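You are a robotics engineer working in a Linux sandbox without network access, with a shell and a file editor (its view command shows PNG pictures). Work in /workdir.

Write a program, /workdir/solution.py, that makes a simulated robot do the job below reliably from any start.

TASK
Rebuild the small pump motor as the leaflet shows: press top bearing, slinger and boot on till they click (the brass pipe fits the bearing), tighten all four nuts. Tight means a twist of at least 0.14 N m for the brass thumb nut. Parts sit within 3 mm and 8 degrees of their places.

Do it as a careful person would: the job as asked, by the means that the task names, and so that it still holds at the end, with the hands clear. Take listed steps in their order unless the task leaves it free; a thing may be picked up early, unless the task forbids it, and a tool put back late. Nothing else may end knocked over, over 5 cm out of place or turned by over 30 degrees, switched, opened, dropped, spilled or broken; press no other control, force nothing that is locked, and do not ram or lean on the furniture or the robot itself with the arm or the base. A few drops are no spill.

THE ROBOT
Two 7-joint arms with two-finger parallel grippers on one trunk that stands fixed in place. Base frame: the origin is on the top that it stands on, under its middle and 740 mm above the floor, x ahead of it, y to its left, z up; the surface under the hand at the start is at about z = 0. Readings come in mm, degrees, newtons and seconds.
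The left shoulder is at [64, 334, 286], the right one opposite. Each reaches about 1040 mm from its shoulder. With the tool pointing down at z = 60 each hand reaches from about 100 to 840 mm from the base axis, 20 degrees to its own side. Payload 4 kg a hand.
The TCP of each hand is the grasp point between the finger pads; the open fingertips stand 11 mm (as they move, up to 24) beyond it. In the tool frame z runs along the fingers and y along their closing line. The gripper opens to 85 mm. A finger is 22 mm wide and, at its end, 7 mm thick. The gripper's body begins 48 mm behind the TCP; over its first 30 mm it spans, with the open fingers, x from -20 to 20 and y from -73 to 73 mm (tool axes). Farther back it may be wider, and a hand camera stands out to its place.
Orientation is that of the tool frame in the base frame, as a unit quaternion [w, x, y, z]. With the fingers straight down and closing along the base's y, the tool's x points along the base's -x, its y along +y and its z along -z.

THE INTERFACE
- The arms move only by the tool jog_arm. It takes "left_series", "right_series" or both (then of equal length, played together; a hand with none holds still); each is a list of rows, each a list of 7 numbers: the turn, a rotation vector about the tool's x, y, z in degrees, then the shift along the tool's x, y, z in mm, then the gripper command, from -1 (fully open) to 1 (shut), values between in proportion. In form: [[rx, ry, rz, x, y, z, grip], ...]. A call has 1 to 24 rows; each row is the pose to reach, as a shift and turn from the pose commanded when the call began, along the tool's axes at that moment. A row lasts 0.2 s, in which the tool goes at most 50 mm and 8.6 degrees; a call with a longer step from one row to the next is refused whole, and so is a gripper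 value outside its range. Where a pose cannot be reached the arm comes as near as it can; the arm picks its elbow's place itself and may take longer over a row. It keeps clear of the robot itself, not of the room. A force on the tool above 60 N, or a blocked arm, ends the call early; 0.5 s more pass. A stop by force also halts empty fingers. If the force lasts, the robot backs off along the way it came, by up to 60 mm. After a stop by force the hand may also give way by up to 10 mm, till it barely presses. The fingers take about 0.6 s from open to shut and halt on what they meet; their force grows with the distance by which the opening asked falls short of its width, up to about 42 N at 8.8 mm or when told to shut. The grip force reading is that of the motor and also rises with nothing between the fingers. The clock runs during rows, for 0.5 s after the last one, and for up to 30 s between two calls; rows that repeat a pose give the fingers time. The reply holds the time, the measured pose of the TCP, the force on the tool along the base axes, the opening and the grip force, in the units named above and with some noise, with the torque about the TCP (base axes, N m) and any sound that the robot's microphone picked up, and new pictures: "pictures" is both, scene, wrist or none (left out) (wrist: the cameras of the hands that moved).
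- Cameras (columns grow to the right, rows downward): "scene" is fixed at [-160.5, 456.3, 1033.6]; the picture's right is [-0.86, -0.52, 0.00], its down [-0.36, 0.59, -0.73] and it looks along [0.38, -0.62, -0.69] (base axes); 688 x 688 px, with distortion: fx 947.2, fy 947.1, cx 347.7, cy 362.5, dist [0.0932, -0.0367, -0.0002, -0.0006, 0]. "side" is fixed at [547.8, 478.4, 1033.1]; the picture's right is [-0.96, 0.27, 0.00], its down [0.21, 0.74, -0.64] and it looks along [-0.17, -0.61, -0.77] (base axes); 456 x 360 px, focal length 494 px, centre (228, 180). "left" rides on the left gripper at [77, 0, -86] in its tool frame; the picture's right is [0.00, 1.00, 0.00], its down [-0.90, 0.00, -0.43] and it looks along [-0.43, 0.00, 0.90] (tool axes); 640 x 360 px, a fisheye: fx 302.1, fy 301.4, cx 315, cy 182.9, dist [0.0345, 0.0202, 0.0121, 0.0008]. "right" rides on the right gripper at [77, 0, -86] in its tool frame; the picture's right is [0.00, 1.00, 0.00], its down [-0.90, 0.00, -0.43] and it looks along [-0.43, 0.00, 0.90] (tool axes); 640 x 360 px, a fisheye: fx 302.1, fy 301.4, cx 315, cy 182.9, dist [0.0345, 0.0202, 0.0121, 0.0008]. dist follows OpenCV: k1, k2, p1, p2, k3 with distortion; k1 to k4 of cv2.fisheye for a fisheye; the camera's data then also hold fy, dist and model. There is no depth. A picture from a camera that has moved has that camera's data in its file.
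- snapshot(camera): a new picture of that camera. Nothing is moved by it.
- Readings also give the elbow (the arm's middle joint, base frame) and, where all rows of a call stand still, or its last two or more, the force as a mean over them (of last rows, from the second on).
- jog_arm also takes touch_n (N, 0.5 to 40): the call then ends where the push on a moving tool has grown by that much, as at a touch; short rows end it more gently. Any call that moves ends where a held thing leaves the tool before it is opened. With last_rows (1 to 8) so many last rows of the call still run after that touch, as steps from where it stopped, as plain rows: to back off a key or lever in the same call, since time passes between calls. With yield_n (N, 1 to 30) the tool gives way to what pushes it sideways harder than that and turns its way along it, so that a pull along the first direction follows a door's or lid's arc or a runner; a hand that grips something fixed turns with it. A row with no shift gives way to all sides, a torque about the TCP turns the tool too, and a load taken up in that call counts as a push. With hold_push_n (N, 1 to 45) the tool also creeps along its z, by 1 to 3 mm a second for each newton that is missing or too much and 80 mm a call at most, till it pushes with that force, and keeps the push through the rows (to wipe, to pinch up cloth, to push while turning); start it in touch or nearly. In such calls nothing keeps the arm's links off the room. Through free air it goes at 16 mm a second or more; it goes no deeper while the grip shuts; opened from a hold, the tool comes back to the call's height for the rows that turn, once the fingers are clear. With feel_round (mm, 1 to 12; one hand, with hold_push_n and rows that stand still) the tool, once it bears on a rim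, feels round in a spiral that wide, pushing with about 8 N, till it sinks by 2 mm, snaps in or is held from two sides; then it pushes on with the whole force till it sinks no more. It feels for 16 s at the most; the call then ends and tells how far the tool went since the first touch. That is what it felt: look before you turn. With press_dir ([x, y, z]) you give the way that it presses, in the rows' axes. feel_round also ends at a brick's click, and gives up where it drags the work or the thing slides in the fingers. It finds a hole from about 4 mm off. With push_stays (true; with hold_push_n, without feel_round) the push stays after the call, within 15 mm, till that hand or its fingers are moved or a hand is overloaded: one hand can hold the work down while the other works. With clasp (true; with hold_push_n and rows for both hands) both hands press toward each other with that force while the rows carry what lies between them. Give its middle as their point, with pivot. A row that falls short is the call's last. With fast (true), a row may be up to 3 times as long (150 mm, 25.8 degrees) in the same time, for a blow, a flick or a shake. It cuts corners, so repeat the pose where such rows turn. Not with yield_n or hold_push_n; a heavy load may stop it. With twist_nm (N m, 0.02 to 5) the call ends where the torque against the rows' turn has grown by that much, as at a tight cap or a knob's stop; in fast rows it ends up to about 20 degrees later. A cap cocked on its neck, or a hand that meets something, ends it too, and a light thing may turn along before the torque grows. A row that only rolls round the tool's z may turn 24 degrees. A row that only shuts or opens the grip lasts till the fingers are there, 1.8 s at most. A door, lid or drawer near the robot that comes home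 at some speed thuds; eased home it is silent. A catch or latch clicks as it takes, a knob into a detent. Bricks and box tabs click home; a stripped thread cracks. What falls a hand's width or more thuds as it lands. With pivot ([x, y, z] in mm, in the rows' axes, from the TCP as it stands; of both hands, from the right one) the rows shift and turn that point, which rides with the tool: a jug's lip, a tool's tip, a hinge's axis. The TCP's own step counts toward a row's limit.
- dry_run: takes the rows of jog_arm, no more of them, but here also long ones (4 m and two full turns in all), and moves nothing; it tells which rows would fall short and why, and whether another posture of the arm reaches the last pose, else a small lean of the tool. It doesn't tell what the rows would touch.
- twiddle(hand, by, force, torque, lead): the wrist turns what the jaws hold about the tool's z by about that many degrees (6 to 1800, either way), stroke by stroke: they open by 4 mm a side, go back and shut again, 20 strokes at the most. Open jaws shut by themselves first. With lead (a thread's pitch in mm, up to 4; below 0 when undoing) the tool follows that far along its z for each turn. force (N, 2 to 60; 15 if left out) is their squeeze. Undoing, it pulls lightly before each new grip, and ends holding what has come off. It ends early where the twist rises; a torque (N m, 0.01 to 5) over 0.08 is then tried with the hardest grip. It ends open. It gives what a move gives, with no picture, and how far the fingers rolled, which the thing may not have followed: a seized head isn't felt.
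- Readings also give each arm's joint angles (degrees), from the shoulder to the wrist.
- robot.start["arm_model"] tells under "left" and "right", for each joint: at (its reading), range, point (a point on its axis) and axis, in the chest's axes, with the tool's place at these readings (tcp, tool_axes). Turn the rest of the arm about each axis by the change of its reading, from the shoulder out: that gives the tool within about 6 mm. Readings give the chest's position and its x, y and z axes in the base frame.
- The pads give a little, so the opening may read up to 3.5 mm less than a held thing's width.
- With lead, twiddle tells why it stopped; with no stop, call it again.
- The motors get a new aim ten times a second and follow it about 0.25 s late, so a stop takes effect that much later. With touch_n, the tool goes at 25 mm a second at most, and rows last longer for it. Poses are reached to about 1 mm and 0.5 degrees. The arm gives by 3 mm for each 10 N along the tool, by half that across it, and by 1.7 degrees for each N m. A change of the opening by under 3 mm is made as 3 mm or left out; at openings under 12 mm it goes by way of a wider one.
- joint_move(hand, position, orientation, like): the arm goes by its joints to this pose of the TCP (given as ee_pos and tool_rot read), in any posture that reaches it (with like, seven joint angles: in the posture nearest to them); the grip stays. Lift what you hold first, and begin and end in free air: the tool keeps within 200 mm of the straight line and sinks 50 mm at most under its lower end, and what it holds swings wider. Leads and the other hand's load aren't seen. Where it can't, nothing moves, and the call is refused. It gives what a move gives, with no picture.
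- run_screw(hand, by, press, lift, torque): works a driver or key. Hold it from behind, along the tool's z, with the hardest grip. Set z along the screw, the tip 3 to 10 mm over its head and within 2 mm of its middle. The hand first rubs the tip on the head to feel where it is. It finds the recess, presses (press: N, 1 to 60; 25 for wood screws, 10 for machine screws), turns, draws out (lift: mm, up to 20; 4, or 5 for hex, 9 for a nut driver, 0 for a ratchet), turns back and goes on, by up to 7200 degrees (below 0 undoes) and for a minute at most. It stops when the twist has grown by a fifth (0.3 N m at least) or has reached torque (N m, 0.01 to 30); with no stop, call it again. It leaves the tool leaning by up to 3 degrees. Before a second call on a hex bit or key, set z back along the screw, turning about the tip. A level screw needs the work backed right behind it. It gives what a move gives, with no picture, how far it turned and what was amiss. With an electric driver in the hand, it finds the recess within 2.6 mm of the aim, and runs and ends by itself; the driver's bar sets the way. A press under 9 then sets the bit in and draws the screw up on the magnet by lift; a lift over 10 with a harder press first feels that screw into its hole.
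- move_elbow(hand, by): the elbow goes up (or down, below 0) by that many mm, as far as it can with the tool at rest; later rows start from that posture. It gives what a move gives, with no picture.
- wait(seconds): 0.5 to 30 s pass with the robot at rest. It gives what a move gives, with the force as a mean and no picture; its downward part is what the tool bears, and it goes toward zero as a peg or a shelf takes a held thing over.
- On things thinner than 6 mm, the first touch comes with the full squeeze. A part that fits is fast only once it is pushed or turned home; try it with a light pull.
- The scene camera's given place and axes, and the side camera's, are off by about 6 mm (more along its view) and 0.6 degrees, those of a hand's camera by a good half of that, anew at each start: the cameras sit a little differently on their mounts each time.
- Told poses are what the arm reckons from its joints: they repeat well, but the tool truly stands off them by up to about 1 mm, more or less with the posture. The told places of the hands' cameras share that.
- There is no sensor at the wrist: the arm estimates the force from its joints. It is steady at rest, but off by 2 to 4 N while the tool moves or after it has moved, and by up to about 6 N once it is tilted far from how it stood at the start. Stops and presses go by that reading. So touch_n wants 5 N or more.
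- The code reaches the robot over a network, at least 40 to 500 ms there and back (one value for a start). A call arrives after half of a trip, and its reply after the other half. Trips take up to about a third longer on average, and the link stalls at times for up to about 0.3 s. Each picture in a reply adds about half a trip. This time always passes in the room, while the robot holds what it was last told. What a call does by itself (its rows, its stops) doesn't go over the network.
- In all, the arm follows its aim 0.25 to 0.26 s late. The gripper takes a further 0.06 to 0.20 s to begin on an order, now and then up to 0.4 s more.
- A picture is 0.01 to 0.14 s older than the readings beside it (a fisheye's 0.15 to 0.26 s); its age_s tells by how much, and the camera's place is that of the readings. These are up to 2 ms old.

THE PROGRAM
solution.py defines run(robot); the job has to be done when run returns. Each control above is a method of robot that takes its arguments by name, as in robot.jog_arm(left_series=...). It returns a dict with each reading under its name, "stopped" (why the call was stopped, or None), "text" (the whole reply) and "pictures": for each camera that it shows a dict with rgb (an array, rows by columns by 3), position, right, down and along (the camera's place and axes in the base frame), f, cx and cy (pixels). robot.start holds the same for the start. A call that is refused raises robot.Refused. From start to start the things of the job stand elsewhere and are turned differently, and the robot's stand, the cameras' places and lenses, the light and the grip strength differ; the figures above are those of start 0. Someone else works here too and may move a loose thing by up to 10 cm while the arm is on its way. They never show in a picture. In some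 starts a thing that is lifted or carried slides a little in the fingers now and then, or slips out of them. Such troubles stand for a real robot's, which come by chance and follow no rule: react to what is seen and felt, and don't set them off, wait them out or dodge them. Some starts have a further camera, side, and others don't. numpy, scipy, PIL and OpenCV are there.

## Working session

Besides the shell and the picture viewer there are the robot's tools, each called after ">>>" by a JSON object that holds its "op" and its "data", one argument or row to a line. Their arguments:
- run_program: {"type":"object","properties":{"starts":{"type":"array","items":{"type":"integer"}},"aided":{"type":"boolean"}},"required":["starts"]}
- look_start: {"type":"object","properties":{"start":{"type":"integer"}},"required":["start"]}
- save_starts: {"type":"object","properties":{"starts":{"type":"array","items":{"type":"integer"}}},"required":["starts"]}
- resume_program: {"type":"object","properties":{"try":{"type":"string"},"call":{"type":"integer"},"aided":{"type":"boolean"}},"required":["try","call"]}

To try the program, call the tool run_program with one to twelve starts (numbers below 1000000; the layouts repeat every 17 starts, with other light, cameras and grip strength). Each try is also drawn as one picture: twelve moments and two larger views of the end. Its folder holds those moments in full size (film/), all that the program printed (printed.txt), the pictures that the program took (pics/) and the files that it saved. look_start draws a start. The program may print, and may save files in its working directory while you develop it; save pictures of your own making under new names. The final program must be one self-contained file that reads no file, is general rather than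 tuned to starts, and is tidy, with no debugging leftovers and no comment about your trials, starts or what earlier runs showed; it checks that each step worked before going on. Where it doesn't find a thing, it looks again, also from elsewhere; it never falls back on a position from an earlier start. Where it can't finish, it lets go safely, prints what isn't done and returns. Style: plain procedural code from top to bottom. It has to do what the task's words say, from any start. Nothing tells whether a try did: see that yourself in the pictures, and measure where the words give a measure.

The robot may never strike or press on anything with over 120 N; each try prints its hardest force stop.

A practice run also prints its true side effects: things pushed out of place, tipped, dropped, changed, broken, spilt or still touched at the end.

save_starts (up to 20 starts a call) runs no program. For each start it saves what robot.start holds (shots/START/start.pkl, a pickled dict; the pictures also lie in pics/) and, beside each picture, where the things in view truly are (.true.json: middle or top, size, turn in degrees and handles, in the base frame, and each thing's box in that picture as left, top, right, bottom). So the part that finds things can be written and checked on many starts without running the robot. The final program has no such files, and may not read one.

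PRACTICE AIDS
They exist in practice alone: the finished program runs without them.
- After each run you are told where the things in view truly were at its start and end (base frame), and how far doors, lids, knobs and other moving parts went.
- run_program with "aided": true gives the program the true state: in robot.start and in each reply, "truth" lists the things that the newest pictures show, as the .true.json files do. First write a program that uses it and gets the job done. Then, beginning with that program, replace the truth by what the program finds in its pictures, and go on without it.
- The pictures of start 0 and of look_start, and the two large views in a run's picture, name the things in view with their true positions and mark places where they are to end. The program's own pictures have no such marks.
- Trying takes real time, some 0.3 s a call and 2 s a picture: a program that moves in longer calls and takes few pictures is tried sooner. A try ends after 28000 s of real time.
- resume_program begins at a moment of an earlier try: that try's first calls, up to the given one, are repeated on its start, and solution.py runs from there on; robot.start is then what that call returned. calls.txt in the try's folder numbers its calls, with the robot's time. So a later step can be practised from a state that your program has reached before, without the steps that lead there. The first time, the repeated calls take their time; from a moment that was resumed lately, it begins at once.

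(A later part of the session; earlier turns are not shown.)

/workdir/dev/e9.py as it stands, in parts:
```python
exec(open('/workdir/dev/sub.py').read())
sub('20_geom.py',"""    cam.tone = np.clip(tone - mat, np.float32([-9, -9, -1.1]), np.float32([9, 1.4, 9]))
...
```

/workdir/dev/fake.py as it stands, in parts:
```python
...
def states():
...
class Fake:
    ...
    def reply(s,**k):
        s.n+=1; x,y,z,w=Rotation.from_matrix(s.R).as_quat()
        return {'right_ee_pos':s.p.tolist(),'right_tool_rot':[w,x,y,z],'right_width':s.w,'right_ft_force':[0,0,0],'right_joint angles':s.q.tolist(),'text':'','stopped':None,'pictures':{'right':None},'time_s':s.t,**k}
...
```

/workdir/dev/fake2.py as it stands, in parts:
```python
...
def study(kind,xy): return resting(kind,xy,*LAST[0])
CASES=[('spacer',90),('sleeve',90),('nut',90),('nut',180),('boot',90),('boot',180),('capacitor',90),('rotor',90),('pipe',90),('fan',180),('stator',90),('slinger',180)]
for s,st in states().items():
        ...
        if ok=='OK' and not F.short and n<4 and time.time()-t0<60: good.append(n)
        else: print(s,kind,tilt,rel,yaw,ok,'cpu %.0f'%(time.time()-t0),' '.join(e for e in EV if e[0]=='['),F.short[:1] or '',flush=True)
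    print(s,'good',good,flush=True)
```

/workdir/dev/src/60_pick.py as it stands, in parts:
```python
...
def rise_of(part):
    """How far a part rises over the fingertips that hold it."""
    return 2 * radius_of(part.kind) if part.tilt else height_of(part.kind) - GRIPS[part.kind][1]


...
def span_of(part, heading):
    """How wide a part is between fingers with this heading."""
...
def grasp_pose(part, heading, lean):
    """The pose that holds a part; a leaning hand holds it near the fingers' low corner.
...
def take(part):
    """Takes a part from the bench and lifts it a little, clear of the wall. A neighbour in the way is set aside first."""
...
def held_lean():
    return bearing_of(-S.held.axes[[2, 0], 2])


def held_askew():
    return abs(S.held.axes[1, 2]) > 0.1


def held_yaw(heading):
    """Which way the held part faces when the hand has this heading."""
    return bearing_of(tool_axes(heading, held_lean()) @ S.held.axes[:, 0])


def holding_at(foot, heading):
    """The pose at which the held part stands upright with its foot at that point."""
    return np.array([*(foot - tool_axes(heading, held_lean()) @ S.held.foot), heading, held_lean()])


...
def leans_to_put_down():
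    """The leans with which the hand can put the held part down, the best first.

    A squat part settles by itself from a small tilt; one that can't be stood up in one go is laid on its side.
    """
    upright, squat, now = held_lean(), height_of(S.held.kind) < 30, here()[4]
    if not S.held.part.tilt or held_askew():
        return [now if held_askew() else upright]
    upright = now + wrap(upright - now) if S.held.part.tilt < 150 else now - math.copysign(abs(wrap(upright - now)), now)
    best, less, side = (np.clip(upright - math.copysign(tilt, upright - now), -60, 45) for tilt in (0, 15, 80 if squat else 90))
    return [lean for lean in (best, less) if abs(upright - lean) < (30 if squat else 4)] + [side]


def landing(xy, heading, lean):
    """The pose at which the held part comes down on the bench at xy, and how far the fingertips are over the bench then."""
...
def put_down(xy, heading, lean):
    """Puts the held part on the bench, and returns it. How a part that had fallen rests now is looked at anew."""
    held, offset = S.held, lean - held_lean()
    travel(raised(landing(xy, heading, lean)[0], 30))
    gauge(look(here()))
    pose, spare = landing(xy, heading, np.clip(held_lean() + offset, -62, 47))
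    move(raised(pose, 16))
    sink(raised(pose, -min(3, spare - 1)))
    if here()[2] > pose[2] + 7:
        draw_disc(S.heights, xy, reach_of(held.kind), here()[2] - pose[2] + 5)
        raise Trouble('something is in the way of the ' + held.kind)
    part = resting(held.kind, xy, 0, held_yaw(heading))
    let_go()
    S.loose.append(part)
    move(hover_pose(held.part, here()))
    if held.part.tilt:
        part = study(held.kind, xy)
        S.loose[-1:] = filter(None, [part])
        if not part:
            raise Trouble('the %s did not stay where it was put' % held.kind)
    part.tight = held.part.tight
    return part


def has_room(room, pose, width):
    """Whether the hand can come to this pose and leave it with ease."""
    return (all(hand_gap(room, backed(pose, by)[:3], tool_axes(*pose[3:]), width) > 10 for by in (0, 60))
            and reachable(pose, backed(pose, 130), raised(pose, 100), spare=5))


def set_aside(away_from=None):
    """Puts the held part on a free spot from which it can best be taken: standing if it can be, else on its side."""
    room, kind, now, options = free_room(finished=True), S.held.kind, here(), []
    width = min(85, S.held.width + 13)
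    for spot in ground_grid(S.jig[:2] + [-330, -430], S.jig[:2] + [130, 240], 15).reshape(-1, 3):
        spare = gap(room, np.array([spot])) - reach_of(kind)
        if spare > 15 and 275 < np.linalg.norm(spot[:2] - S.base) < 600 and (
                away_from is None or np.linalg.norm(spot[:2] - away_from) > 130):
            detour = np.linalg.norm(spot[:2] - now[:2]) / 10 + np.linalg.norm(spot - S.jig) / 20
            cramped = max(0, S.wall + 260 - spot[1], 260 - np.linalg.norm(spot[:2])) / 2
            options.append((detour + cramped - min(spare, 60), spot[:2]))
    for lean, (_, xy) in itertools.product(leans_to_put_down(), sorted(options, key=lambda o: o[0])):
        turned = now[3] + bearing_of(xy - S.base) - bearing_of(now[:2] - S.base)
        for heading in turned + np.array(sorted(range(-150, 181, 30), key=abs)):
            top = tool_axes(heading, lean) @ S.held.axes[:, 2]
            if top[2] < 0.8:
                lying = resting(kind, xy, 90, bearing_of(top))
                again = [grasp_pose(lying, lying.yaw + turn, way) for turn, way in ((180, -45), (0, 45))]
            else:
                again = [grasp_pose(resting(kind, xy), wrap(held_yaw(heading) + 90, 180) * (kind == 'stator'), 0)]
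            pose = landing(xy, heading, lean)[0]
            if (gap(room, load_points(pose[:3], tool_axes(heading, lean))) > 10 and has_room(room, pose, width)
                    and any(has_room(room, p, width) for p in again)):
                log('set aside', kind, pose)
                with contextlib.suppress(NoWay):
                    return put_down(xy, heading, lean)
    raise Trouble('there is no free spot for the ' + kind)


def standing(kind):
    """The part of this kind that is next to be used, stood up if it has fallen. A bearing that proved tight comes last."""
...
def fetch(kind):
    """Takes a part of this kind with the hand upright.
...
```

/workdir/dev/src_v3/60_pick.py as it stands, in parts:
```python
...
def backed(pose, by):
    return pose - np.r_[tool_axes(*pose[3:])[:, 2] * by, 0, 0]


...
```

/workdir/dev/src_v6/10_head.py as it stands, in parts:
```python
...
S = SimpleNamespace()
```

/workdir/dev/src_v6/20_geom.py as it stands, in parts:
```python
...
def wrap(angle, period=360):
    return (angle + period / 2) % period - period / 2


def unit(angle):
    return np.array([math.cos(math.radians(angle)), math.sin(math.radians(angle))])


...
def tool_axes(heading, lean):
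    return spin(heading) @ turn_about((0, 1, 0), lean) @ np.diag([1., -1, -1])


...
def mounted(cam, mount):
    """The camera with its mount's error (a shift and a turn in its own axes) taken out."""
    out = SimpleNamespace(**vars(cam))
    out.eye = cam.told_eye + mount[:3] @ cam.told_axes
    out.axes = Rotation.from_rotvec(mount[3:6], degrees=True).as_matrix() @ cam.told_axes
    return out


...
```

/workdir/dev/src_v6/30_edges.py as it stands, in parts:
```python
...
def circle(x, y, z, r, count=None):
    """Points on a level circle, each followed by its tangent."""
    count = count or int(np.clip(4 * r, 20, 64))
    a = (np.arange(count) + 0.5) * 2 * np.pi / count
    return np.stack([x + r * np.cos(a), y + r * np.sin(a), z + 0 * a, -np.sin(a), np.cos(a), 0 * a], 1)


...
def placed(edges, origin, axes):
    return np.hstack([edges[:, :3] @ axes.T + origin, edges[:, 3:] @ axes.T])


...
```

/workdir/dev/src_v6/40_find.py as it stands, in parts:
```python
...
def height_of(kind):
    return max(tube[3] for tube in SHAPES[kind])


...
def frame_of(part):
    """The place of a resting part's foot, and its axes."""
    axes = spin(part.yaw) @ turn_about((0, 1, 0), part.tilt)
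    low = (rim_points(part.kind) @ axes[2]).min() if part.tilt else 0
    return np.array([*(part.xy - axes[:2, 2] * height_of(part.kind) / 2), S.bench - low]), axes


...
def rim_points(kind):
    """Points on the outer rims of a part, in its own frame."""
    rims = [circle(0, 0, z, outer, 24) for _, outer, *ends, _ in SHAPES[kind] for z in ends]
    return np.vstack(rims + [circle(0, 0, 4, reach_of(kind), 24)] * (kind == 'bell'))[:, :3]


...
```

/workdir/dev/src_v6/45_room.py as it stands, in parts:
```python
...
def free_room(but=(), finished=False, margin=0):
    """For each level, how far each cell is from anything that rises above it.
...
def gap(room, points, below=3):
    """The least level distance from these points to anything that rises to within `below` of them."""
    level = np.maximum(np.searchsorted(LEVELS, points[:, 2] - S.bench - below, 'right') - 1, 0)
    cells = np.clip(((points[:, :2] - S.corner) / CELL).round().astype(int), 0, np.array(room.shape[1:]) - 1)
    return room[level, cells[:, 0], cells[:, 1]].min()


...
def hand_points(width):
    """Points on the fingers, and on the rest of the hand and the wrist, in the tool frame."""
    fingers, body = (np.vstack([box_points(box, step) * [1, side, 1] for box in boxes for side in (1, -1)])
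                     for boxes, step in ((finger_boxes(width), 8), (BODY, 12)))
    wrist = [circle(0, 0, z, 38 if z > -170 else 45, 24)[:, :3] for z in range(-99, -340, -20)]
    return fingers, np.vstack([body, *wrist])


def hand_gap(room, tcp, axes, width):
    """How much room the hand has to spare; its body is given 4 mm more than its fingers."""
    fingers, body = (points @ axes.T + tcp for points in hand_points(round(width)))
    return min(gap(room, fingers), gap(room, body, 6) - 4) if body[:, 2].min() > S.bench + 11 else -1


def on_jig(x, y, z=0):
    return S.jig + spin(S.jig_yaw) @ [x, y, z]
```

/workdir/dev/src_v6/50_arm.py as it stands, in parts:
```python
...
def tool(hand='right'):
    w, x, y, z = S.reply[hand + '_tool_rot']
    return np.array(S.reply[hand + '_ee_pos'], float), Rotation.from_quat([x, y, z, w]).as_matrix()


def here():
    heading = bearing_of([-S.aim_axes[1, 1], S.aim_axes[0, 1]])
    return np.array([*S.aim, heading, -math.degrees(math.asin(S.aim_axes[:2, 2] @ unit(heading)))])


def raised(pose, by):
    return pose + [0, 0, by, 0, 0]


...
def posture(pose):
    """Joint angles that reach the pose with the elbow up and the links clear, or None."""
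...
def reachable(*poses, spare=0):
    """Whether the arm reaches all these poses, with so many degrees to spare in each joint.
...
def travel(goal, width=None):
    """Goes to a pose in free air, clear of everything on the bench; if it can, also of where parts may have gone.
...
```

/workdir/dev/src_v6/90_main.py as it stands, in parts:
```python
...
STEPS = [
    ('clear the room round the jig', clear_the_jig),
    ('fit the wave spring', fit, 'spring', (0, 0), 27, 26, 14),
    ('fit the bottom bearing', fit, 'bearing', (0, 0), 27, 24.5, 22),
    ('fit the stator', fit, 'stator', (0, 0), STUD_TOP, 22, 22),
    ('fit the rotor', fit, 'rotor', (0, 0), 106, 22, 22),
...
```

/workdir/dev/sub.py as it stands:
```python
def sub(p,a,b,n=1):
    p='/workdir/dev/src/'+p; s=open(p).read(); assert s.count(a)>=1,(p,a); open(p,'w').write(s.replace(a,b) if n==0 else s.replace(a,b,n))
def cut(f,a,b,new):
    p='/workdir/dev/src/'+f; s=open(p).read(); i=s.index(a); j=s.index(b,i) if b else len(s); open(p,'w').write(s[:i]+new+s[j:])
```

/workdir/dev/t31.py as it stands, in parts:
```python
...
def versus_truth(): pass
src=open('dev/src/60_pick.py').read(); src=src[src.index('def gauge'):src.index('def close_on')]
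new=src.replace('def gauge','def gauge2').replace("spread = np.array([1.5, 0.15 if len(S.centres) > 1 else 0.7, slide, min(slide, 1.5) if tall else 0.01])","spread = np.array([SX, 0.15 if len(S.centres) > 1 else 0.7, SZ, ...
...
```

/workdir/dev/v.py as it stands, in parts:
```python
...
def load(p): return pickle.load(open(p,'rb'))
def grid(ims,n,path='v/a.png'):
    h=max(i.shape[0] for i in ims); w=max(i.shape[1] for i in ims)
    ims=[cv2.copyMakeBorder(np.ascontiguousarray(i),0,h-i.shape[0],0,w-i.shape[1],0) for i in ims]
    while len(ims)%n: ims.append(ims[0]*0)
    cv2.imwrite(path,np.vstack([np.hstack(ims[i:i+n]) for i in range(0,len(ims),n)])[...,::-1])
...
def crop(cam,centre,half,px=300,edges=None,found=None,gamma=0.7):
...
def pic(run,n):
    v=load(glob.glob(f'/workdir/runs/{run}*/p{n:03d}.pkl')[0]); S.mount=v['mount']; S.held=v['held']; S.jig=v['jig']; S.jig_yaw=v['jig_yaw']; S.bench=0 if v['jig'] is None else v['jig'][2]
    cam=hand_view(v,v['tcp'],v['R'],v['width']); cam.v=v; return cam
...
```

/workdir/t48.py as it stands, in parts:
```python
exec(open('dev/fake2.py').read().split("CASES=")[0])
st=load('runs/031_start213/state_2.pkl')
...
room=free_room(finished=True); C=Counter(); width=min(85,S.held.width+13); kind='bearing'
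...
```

```bash
cd /workdir; cat > e.py <<'E'
exec(open('dev/sub.py').read())
cut('60_pick.py','''    upright, squat, now = held_lean()''','''    upright = now + wrap''','''    upright, squat, now = held_lean(), height_of(S.held.kind) < 30, here()[4]
    if held_askew():
        return [now]
    if not S.held.part.tilt:
        return [upright] + [upright - math.copysign(18, upright)] * (squat and abs(upright) > 30)
''')
sub('60_pick.py','''def has_room(room, pose, width):
    """Whether the hand can come to this pose and leave it with ease."""
    return (all(hand_gap(room, backed(pose, by)[:3], tool_axes(*pose[3:]), width) > 10 for by in (0, 60))
            and reachable(pose, backed(pose, 130), raised(pose, 100), spare=5))''','''def has_room(room, pose, width, least):
    """Whether the hand can come to this pose and leave it with this much room."""
    return (all(hand_gap(room, backed(pose, by)[:3], tool_axes(*pose[3:]), width) > least for by in (0, 60))
            and reachable(pose, backed(pose, 70 + 6 * least), raised(pose, 100), spare=least / 2))''')
sub('60_pick.py','''    for lean, (_, xy) in itertools.product(leans_to_put_down(), sorted(options, key=lambda o: o[0])):''','''    for lean, least, (_, xy) in itertools.product(leans_to_put_down(), (10, 4), sorted(options, key=lambda o: o[0])):''')
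sub('60_pick.py','''> 10 and has_room(room, pose, width)
                    and any(has_room(room, p, width) for p in again)):''','''> 10 and has_room(room, pose, width, least)
                    and any(has_room(room, p, width, least) for p in again)):''')
sub('60_pick.py','''    travel(raised(landing(xy, heading, lean)[0], 30))''','''    travel(raised(landing(xy, heading, lean)[0], max(30, 15 + rise_of(held.part))))''')
E
python3 e.py; cat > dev/fake3.py <<'E'
# stress: displaced or fallen parts; python3 dev/fake3.py MODE PART(0/1) SEED
exec(open('dev/fake2.py').read().split("CASES=")[0])
mode,half,seed=sys.argv[1],int(sys.argv[2]),int(sys.argv[3])
KINDS=['spring','bearing','stator','rotor','fan','sleeve','bell','spacer','nut','slinger','capacitor','boot','pipe']
CASES=[(k,0) for k in KINDS] if mode=='move' else [('spacer',90),('sleeve',90),('nut',90),('nut',180),('boot',90),('boot',180),('capacitor',90),('rotor',90),('pipe',90),('fan',180),('fan',24),('stator',90),('slinger',180),('slinger',70),('bearing',90)]
n=0; bad=0
for s,st in list(states().items())[half::2]:
    if os.environ.get('L') and os.environ['L']!=str(s): continue
    for ci,(kind,tilt) in enumerate(CASES):
        rng=np.random.default_rng([s,seed,ci])
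        if os.environ.get('K') and os.environ['K']!=kind+str(tilt): continue
        vars(S).clear(); vars(S).update(copy.deepcopy(st)); EV.clear(); STEP[0]=''
        done=[x[2] for x in STEPS if x[1] is fit]; done=done[:done.index(kind if kind!='pipe' else 'bell')]; S.fitted=done
        for k in done:
            for p in S.loose:
                if p.kind==k: S.loose=[q for q in S.loose if q is not p]; break
        ps=[q for q in S.loose if q.kind==kind]; p=ps[rng.integers(len(ps))]; room=free_room([p]); home=p.xy.copy()
        for i in range(500):
            p.tilt=tilt
            if tilt: p.yaw=rng.random()*360; p.xy=home+(S.jig[:2]-home)*rng.random()+rng.normal(size=2)*45
            else: p.xy=home+unit(rng.random()*360)*rng.uniform(40,100)
            f,a=frame_of(p)
            if gap(room,rim_points(kind)@a.T+f,0)>(0 if tilt else 8) and np.abs(p.xy-S.jig[:2]).max()>65 and p.xy[0]<S.jig[0]+200: break
        xy=p.xy.round(); rel=(p.xy-S.jig[:2]).round(); yaw=round(p.yaw)
        for q in ps:
            if q is not p: q.tight=True
        pose=np.array([*(S.jig[:2]+[-130,30]),300,0,0]); S.robot=F=Fake(posture(pose)); S.reply=F.reply(); S.aim,S.aim_axes=tool(); t0=time.time(); ok='OK'
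        try:
            if kind=='pipe': take(standing(kind))
            else: fetch(kind)
            travel(holding_at(on_jig(0,0,180),0 if kind!='stator' else wrap(180 + S.jig_yaw - held_yaw(0))))
        except Trouble as e: ok='FAIL %s'%e; bad+=1
        n+=1; m=sum(e[0]=='[' for e in EV)
        if ok!='OK' or F.short or m>3 or time.time()-t0>60: print(s,kind,tilt,xy,rel,'wall %.0f'%S.wall,yaw,ok,'cpu %.0f'%(time.time()-t0),' '.join(EV),F.short[:1] or '',flush=True)
print('bad',bad,'of',n)
E
export OMP_NUM_THREADS=1; python3 t48.py 2>&1 | cut -c1-200 | sed -n 2,8p; (timeout 550 python3 dev/fake3.py move 0 0 > o0.txt 2>&1 & timeout 550 python3 dev/fake3.py move 1 0 > o1.txt 2>&1; wait); cat o0.txt o1.txt | cut -c1-220
```

```text
take bearing [ 27.8  -83.49  23.65 175.   -60.  ] 36
travel [ 59.72 -86.28  42.15 175.   -60.  ] [[248.0, 98.0, 300.0], [60.0, -86.0, 125.0]]
[ 27.8  -83.49  53.65 175.   -60.  ] [ 27.44  59.09 -21.21 128.05 -36.37  44.23 166.81] 71.42898398670135
set aside bearing [169.53  80.76  23.65 330.52 -60.  ]
travel [169.53  80.76  53.65 330.52 -60.  ] None
set aside bearing [169.61  65.91  23.65 329.91 -60.  ]
travel [169.61  65.91  53.65 329.91 -60.  ] None
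8 nut 0 [ 188. -439.] [-142. -157.] wall -772 0 OK cpu 2 :nut(14) [0] [('', [190.0, -439.0, 29.0], [-26.0, 32.0, 4.0, 145.0, 14.0, 17.0, 11.0], np.float64(0.3), np.float64(0.0))]
bad 0 of 117
bad 0 of 104
```

```bash
cd /workdir; export OMP_NUM_THREADS=1; python3 t48.py 2>&1 | cut -c1-200 | tail -12; (timeout 550 python3 dev/fake3.py fall 0 0 > o0.txt 2>&1 & timeout 550 python3 dev/fake3.py fall 1 0 > o1.txt 2>&1; wait); cat o0.txt o1.txt | cut -c1-220
```

```text
set aside bearing [169.53  80.76  23.65 330.52 -60.  ]
travel [169.53  80.76  53.65 330.52 -60.  ] None
set aside bearing [169.61  65.91  23.65 329.91 -60.  ]
travel [169.61  65.91  53.65 329.91 -60.  ] None
set aside bearing [228.59 206.96  23.65  90.61 -60.  ]
travel [228.59 206.96  53.65  90.61 -60.  ] [[28.0, -83.0, 165.0], [229.0, 207.0, 165.0]]
19.16685914993286 Counter({0: 12, 3: 2})
Traceback (most recent call last):
  File "/workdir/t48.py", line 12, in <module>
    room=free_room(finished=True); C=Counter(); width=min(85,S.held.width+13); kind='bearing'
                                                             ^^^^^^^^^^^^
AttributeError: 'NoneType' object has no attribute 'width'
0 stator 90 [ 180. -389.] [-201. -158.] wall -721 238 FAIL the hand has no room to take the stator cpu 2  
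0 slinger 70 [ 301. -265.] [-81. -34.] wall -721 345 FAIL the hand has no room to take the slinger cpu 3  
2 fan 180 [ 283. -455.] [ -98. -222.] wall -725 72 FAIL there is no free spot for the fan cpu 6 :fan(-135) 
2 slinger 70 [ 305. -286.] [-76. -53.] wall -725 72 FAIL the hand has no room to take the slinger cpu 2  
4 pipe 90 [ 295. -274.] [-86. -42.] wall -722 92 FAIL the hand has no room to take the pipe cpu 3  
4 bearing 90 [ 304. -296.] [-76. -64.] wall -722 282 FAIL the hand has no room to take the bearing cpu 3  
6 fan 180 [ 257. -434.] [-123. -202.] wall -720 146 FAIL there is no free spot for the fan cpu 9 :fan(-135) 
8 stator 90 [ 217. -246.] [-114.   36.] wall -772 19 FAIL the hand has no room to take the stator cpu 0  
10 spacer 90 [ 301. -261.] [-79. -30.] wall -721 344 FAIL the hand has no room to take the spacer cpu 3  
12 rotor 90 [ 152. -235.] [-228.   -4.] wall -723 117 FAIL there is no free spot for the rotor cpu 6 :rotor(135) 
14 boot 90 [ 169. -284.] [-160.   -2.] wall -773 213 OK cpu 9 :boot(-44) [90 askew] :boot(49) [4] [('', [249.0, -668.0, 55.0], [-25.0, 40.0, 8.0, 136.0, 99.0, 34.0, -175.0], np.float64(0.0), np.float64(0.4))]
14 boot 180 [ 248. -337.] [-81. -54.] wall -773 250 FAIL the hand has no room to take the boot cpu 1  
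16 spacer 90 [ 309. -358.] [ -71. -125.] wall -720 289 FAIL the hand has no room to take the spacer cpu 7  
16 sleeve 90 [ 309. -320.] [-71. -88.] wall -720 215 FAIL the hand has no room to take the sleeve cpu 3  
1 nut 180 [ 357. -470.] [ -23. -237.] wall -723 276 OK cpu 14 :nut(-135) [80] :nut(59) [14] [('', [224.0, -600.0, 51.0], [-98.0, 36.0, -13.0, 142.0, -95.0, 22.0, 175.0], np.float64(0.0), np.float64(0.7))]
1 boot 180 [ 392. -315.] [ 12. -82.] wall -723 228 FAIL the hand has no room to take the boot cpu 1  
3 nut 180 [308. -13.] [-72. -82.] wall -419 192 FAIL there is no free spot for the nut cpu 18 :nut(-140) 
5 boot 180 [ 293. -229.] [-86.   2.] wall -721 249 FAIL the hand has no room to take the boot cpu 2  
5 stator 90 [ 209. -336.] [-170. -105.] wall -721 337 FAIL the hand has no room to take the stator cpu 1 :rotor(0) [0] 
7 boot 90 [ 297. -213.] [-81.  20.] wall -727 339 FAIL the hand has no room to take the boot cpu 1  
7 rotor 90 [ 405. -369.] [  27. -136.] wall -727 127 OK cpu 2 :rotor(60) [90] :rotor(45) [0] [('', [421.0, -390.0, 31.0], [12.0, 39.0, -1.0, 139.0, 109.0, 30.0, -175.0], np.float64(0.0), np.float64(0.1))]
7 fan 180 [ 370. -373.] [  -8. -140.] wall -727 191 FAIL there is no free spot for the fan cpu 7 :fan(-140) 
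9 bearing 90 [231. -46.] [-150. -113.] wall -421 191 OK cpu 6 :bearing(-32) [90 askew] :bearing(-45) [0] [('', [176.0, 76.0, 42.0], [53.0, 47.0, 12.0, 134.0, -105.0, 53.0, 175.0], np.float64(0.0), np.float64(1.4))]
```

```bash
cd /workdir; cat > t49.py <<'E'
exec(open('dev/fake2.py').read().split("CASES=")[0])
sts=states()
for s,kind,tilt,rel,yaw in ((10,'spacer',90,(-79,-30),344),(16,'spacer',90,(-71,-125),289),(16,'sleeve',90,(-71,-88),215),(4,'bearing',90,(-76,-64),282),(1,'boot',180,(12,-82),228),(7,'boot',90,(-81,20),339),(0,'slinger',70,(-81,-34),345),(4,'pipe',90,(-86,-42),92),(5,'boot',180,(-86,2),249)):
    vars(S).clear(); vars(S).update(copy.deepcopy(sts[s]))
    done=[x[2] for x in STEPS if x[1] is fit]; done=done[:done.index(kind if kind!='pipe' else 'bell')]; S.fitted=done
    for k in done:
        for p in S.loose:
            if p.kind==k: S.loose=[q for q in S.loose if q is not p]; break
    p=[q for q in S.loose if q.kind==kind][0]; p.tilt=tilt; p.yaw=yaw; p.xy=S.jig[:2]+rel; room=free_room([p]); out=[]
    for heading in range(0,360,10):
        for lean in range(-60,46,5):
            if span_of(p,heading)>76: continue
            pose=grasp_pose(p,heading,lean); w=span_of(p,heading)+6; A=tool_axes(heading,lean)
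            f,b=(x@A.T+pose[:3] for x in hand_points(round(w)))
            out.append((hand_gap(room,pose[:3],A,w),gap(room,f),gap(room,b,6)-4,heading,lean,pose))
    out.sort(key=lambda o:-o[0])
    print(s,kind,rel,'near',[(q.kind,(q.xy-p.xy).round().tolist()) for q in S.loose if q is not p and np.linalg.norm(q.xy-p.xy)<70])
    print('   ',[(round(o[1]),round(o[2]),o[3],o[4],reachable(o[5])) for o in out[:8]], 'fingers ok',sum(o[1]>0 for o in out),'body ok',sum(o[2]>0 for o in out))
E
python3 t49.py
```

```text
10 spacer (-79, -30) near [('nut', [-39.0, 21.0]), ('nut', [-16.0, -35.0]), ('nut', [32.0, -47.0])]
    [(5, 27, 160, 40, False), (5, 27, 340, -40, False), (5, 9, 350, -50, False), (3, 9, 170, 40, False), (3, 9, 170, 45, False), (3, 9, 350, -45, False), (3, 9, 350, -40, False), (3, 34, 160, 45, False)] fingers ok 64 body ok 125
16 spacer (-71, -125) near [('pipe', [20.0, 15.0]), ('spacer', [23.0, -36.0])]
    [(3, 29, 40, -60, False), (3, 50, 40, -55, False), (3, 50, 40, -50, False), (3, 39, 40, -30, False), (3, 38, 40, -25, False), (3, 21, 40, -20, False), (3, 16, 40, -15, False), (3, 43, 220, 15, False)] fingers ok 32 body ok 476
16 sleeve (-71, -88) near [('pipe', [20.0, -22.0])]
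    [(5, 3, 320, -40, False), (3, 13, 330, -40, False), (3, 10, 330, -35, False), (3, 6, 330, -30, False), (3, 4, 330, -25, False), (5, 1, 320, -35, False), (1, 4, 160, 15, False), (1, 8, 160, 20, False)] fingers ok 122 body ok 202
4 bearing (-76, -64) near [('pipe', [-31.0, -33.0])]
    [(3, 3, 210, 10, False), (3, 3, 220, 10, False), (1, 11, 220, 15, False), (1, 9, 230, 15, False), (1, 1, 200, 10, False), (1, 1, 230, 10, False), (3, -1, 50, 10, True), (-1, 3, 0, -15, False)] fingers ok 94 body ok 169
1 boot (12, -82) near [('pipe', [-18.0, -47.0])]
    [(-1, 3, 130, -60, True), (-1, -1, 130, -55, True), (-1, 1, 130, -50, True), (-1, 8, 140, -50, True), (-1, 4, 140, -45, True), (-1, -1, 140, -40, True), (-1, 4, 140, -35, True), (-1, -1, 140, -30, True)] fingers ok 34 body ok 19
7 boot (-81, 20) near []
    [(17, 29, 180, 30, False), (15, 17, 0, -40, False), (15, 22, 180, 35, False), (15, 17, 180, 40, False), (13, 17, 0, -60, False), (13, 17, 0, -55, False), (13, 17, 0, -50, False), (13, 17, 0, -45, False)] fingers ok 125 body ok 120
0 slinger (-81, -34) near []
    [(13, 12, 180, 25, False), (9, 22, 170, 25, False), (9, 32, 340, -40, False), (9, 8, 160, 40, False), (7, 17, 170, 30, False), (7, 9, 170, 35, False), (13, 7, 170, 40, False), (7, 13, 180, 20, False)] fingers ok 177 body ok 148
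4 pipe (-86, -42) near [('nut', [-63.0, 17.0])]
    [(-1, -5, 40, -60, False), (-1, 7, 40, -30, False), (-1, 11, 40, -25, False), (-1, -1, 40, -20, False), (-1, -5, 40, 45, True), (-1, 1, 50, -35, False), (-1, 12, 50, -30, False), (-1, 12, 50, -25, False)] fingers ok 0 body ok 79
5 boot (-86, 2) near []
    [(13, 39, 170, 40, False), (13, 25, 180, 25, False), (13, 17, 180, 30, False), (13, 28, 350, -40, False), (11, 40, 170, 45, False), (11, 39, 350, -60, False), (11, 40, 350, -55, False), (11, 39, 350, -50, False)] fingers ok 159 body ok 125
```

```bash
cd /workdir; cat > t50.py <<'E'
exec(open('dev/v.py').read())
ims=[]
for n in (1,3,4,22,42):
    cam=pic('031_start213',n)
    st=load('runs/031_start213/state_1.pkl'); S.jig=st['jig']; cam=mounted(cam,st['mount'])
    ims.append(crop(cam,S.jig+[0,0,22],62,500)); print(cam.eye-S.jig)
e=np.vstack([circle(0,0,z,r,40) for r,z in((41.3,22),(38,26),(35,26),(19.6,26.9),(35,14),(19.6,14))])
cam=mounted(pic('031_start213',1),st['mount']); ims.append(crop(cam,S.jig+[0,0,22],62,500,placed(e,S.jig,np.eye(3))))
grid(ims,3)
E
python3 t50.py
```

```text
[  4.03  76.02 259.45]
[  2.71 -74.74 259.55]
[ 79.17   0.22 258.86]
[  88.32 -136.42  339.25]
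[ 75.18  -1.08 214.16]Traceback (most recent call last):
  File "/workdir/t50.py", line 8, in <module>
    cam=mounted(pic('031_start213',1),st['mount']); ims.append(crop(cam,S.jig+[0,0,22],62,500,placed(e,S.jig,np.eye(3))))
                                                                        ~~~~~^~~~~~~~~
TypeError: unsupported operand type(s) for +: 'NoneType' and 'list'
```

View /workdir/v/a.png

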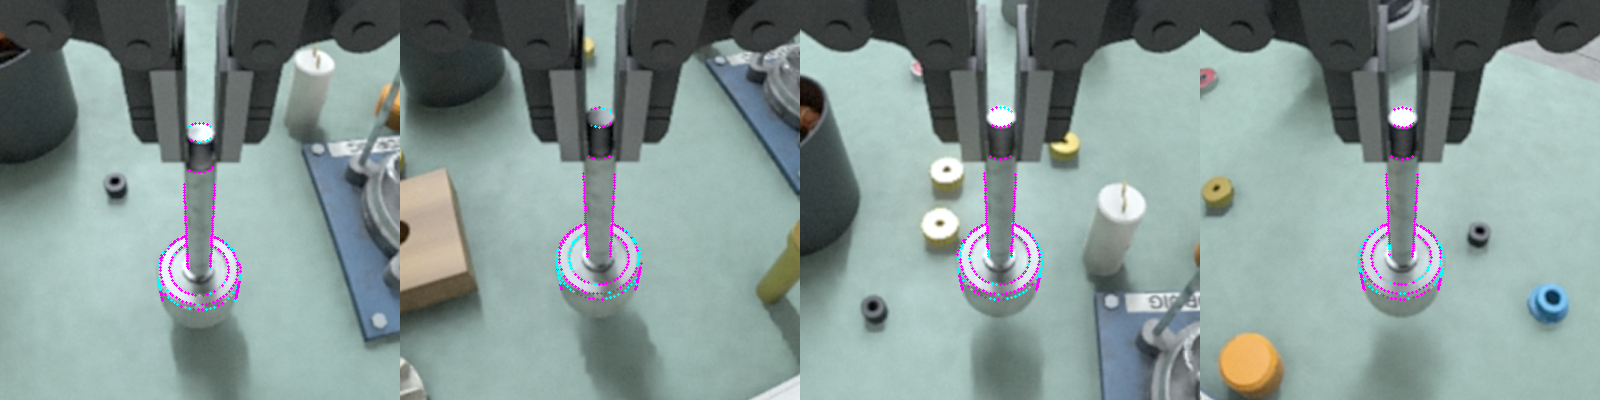

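```bash
cd /workdir; sed -i "s/st\['mount'\]); ims.append(crop(cam,S.jig+\[0,0,22\],62,500,placed/st['mount']); S.jig=st['jig']; ims.append(crop(cam,S.jig+[0,0,22],62,500,placed/" t50.py; python3 t50.py
```

```text
[  4.03  76.02 259.45]
[  2.71 -74.74 259.55]
[ 79.17   0.22 258.86]
[  88.32 -136.42  339.25]
[ 75.18  -1.08 214.16]
```

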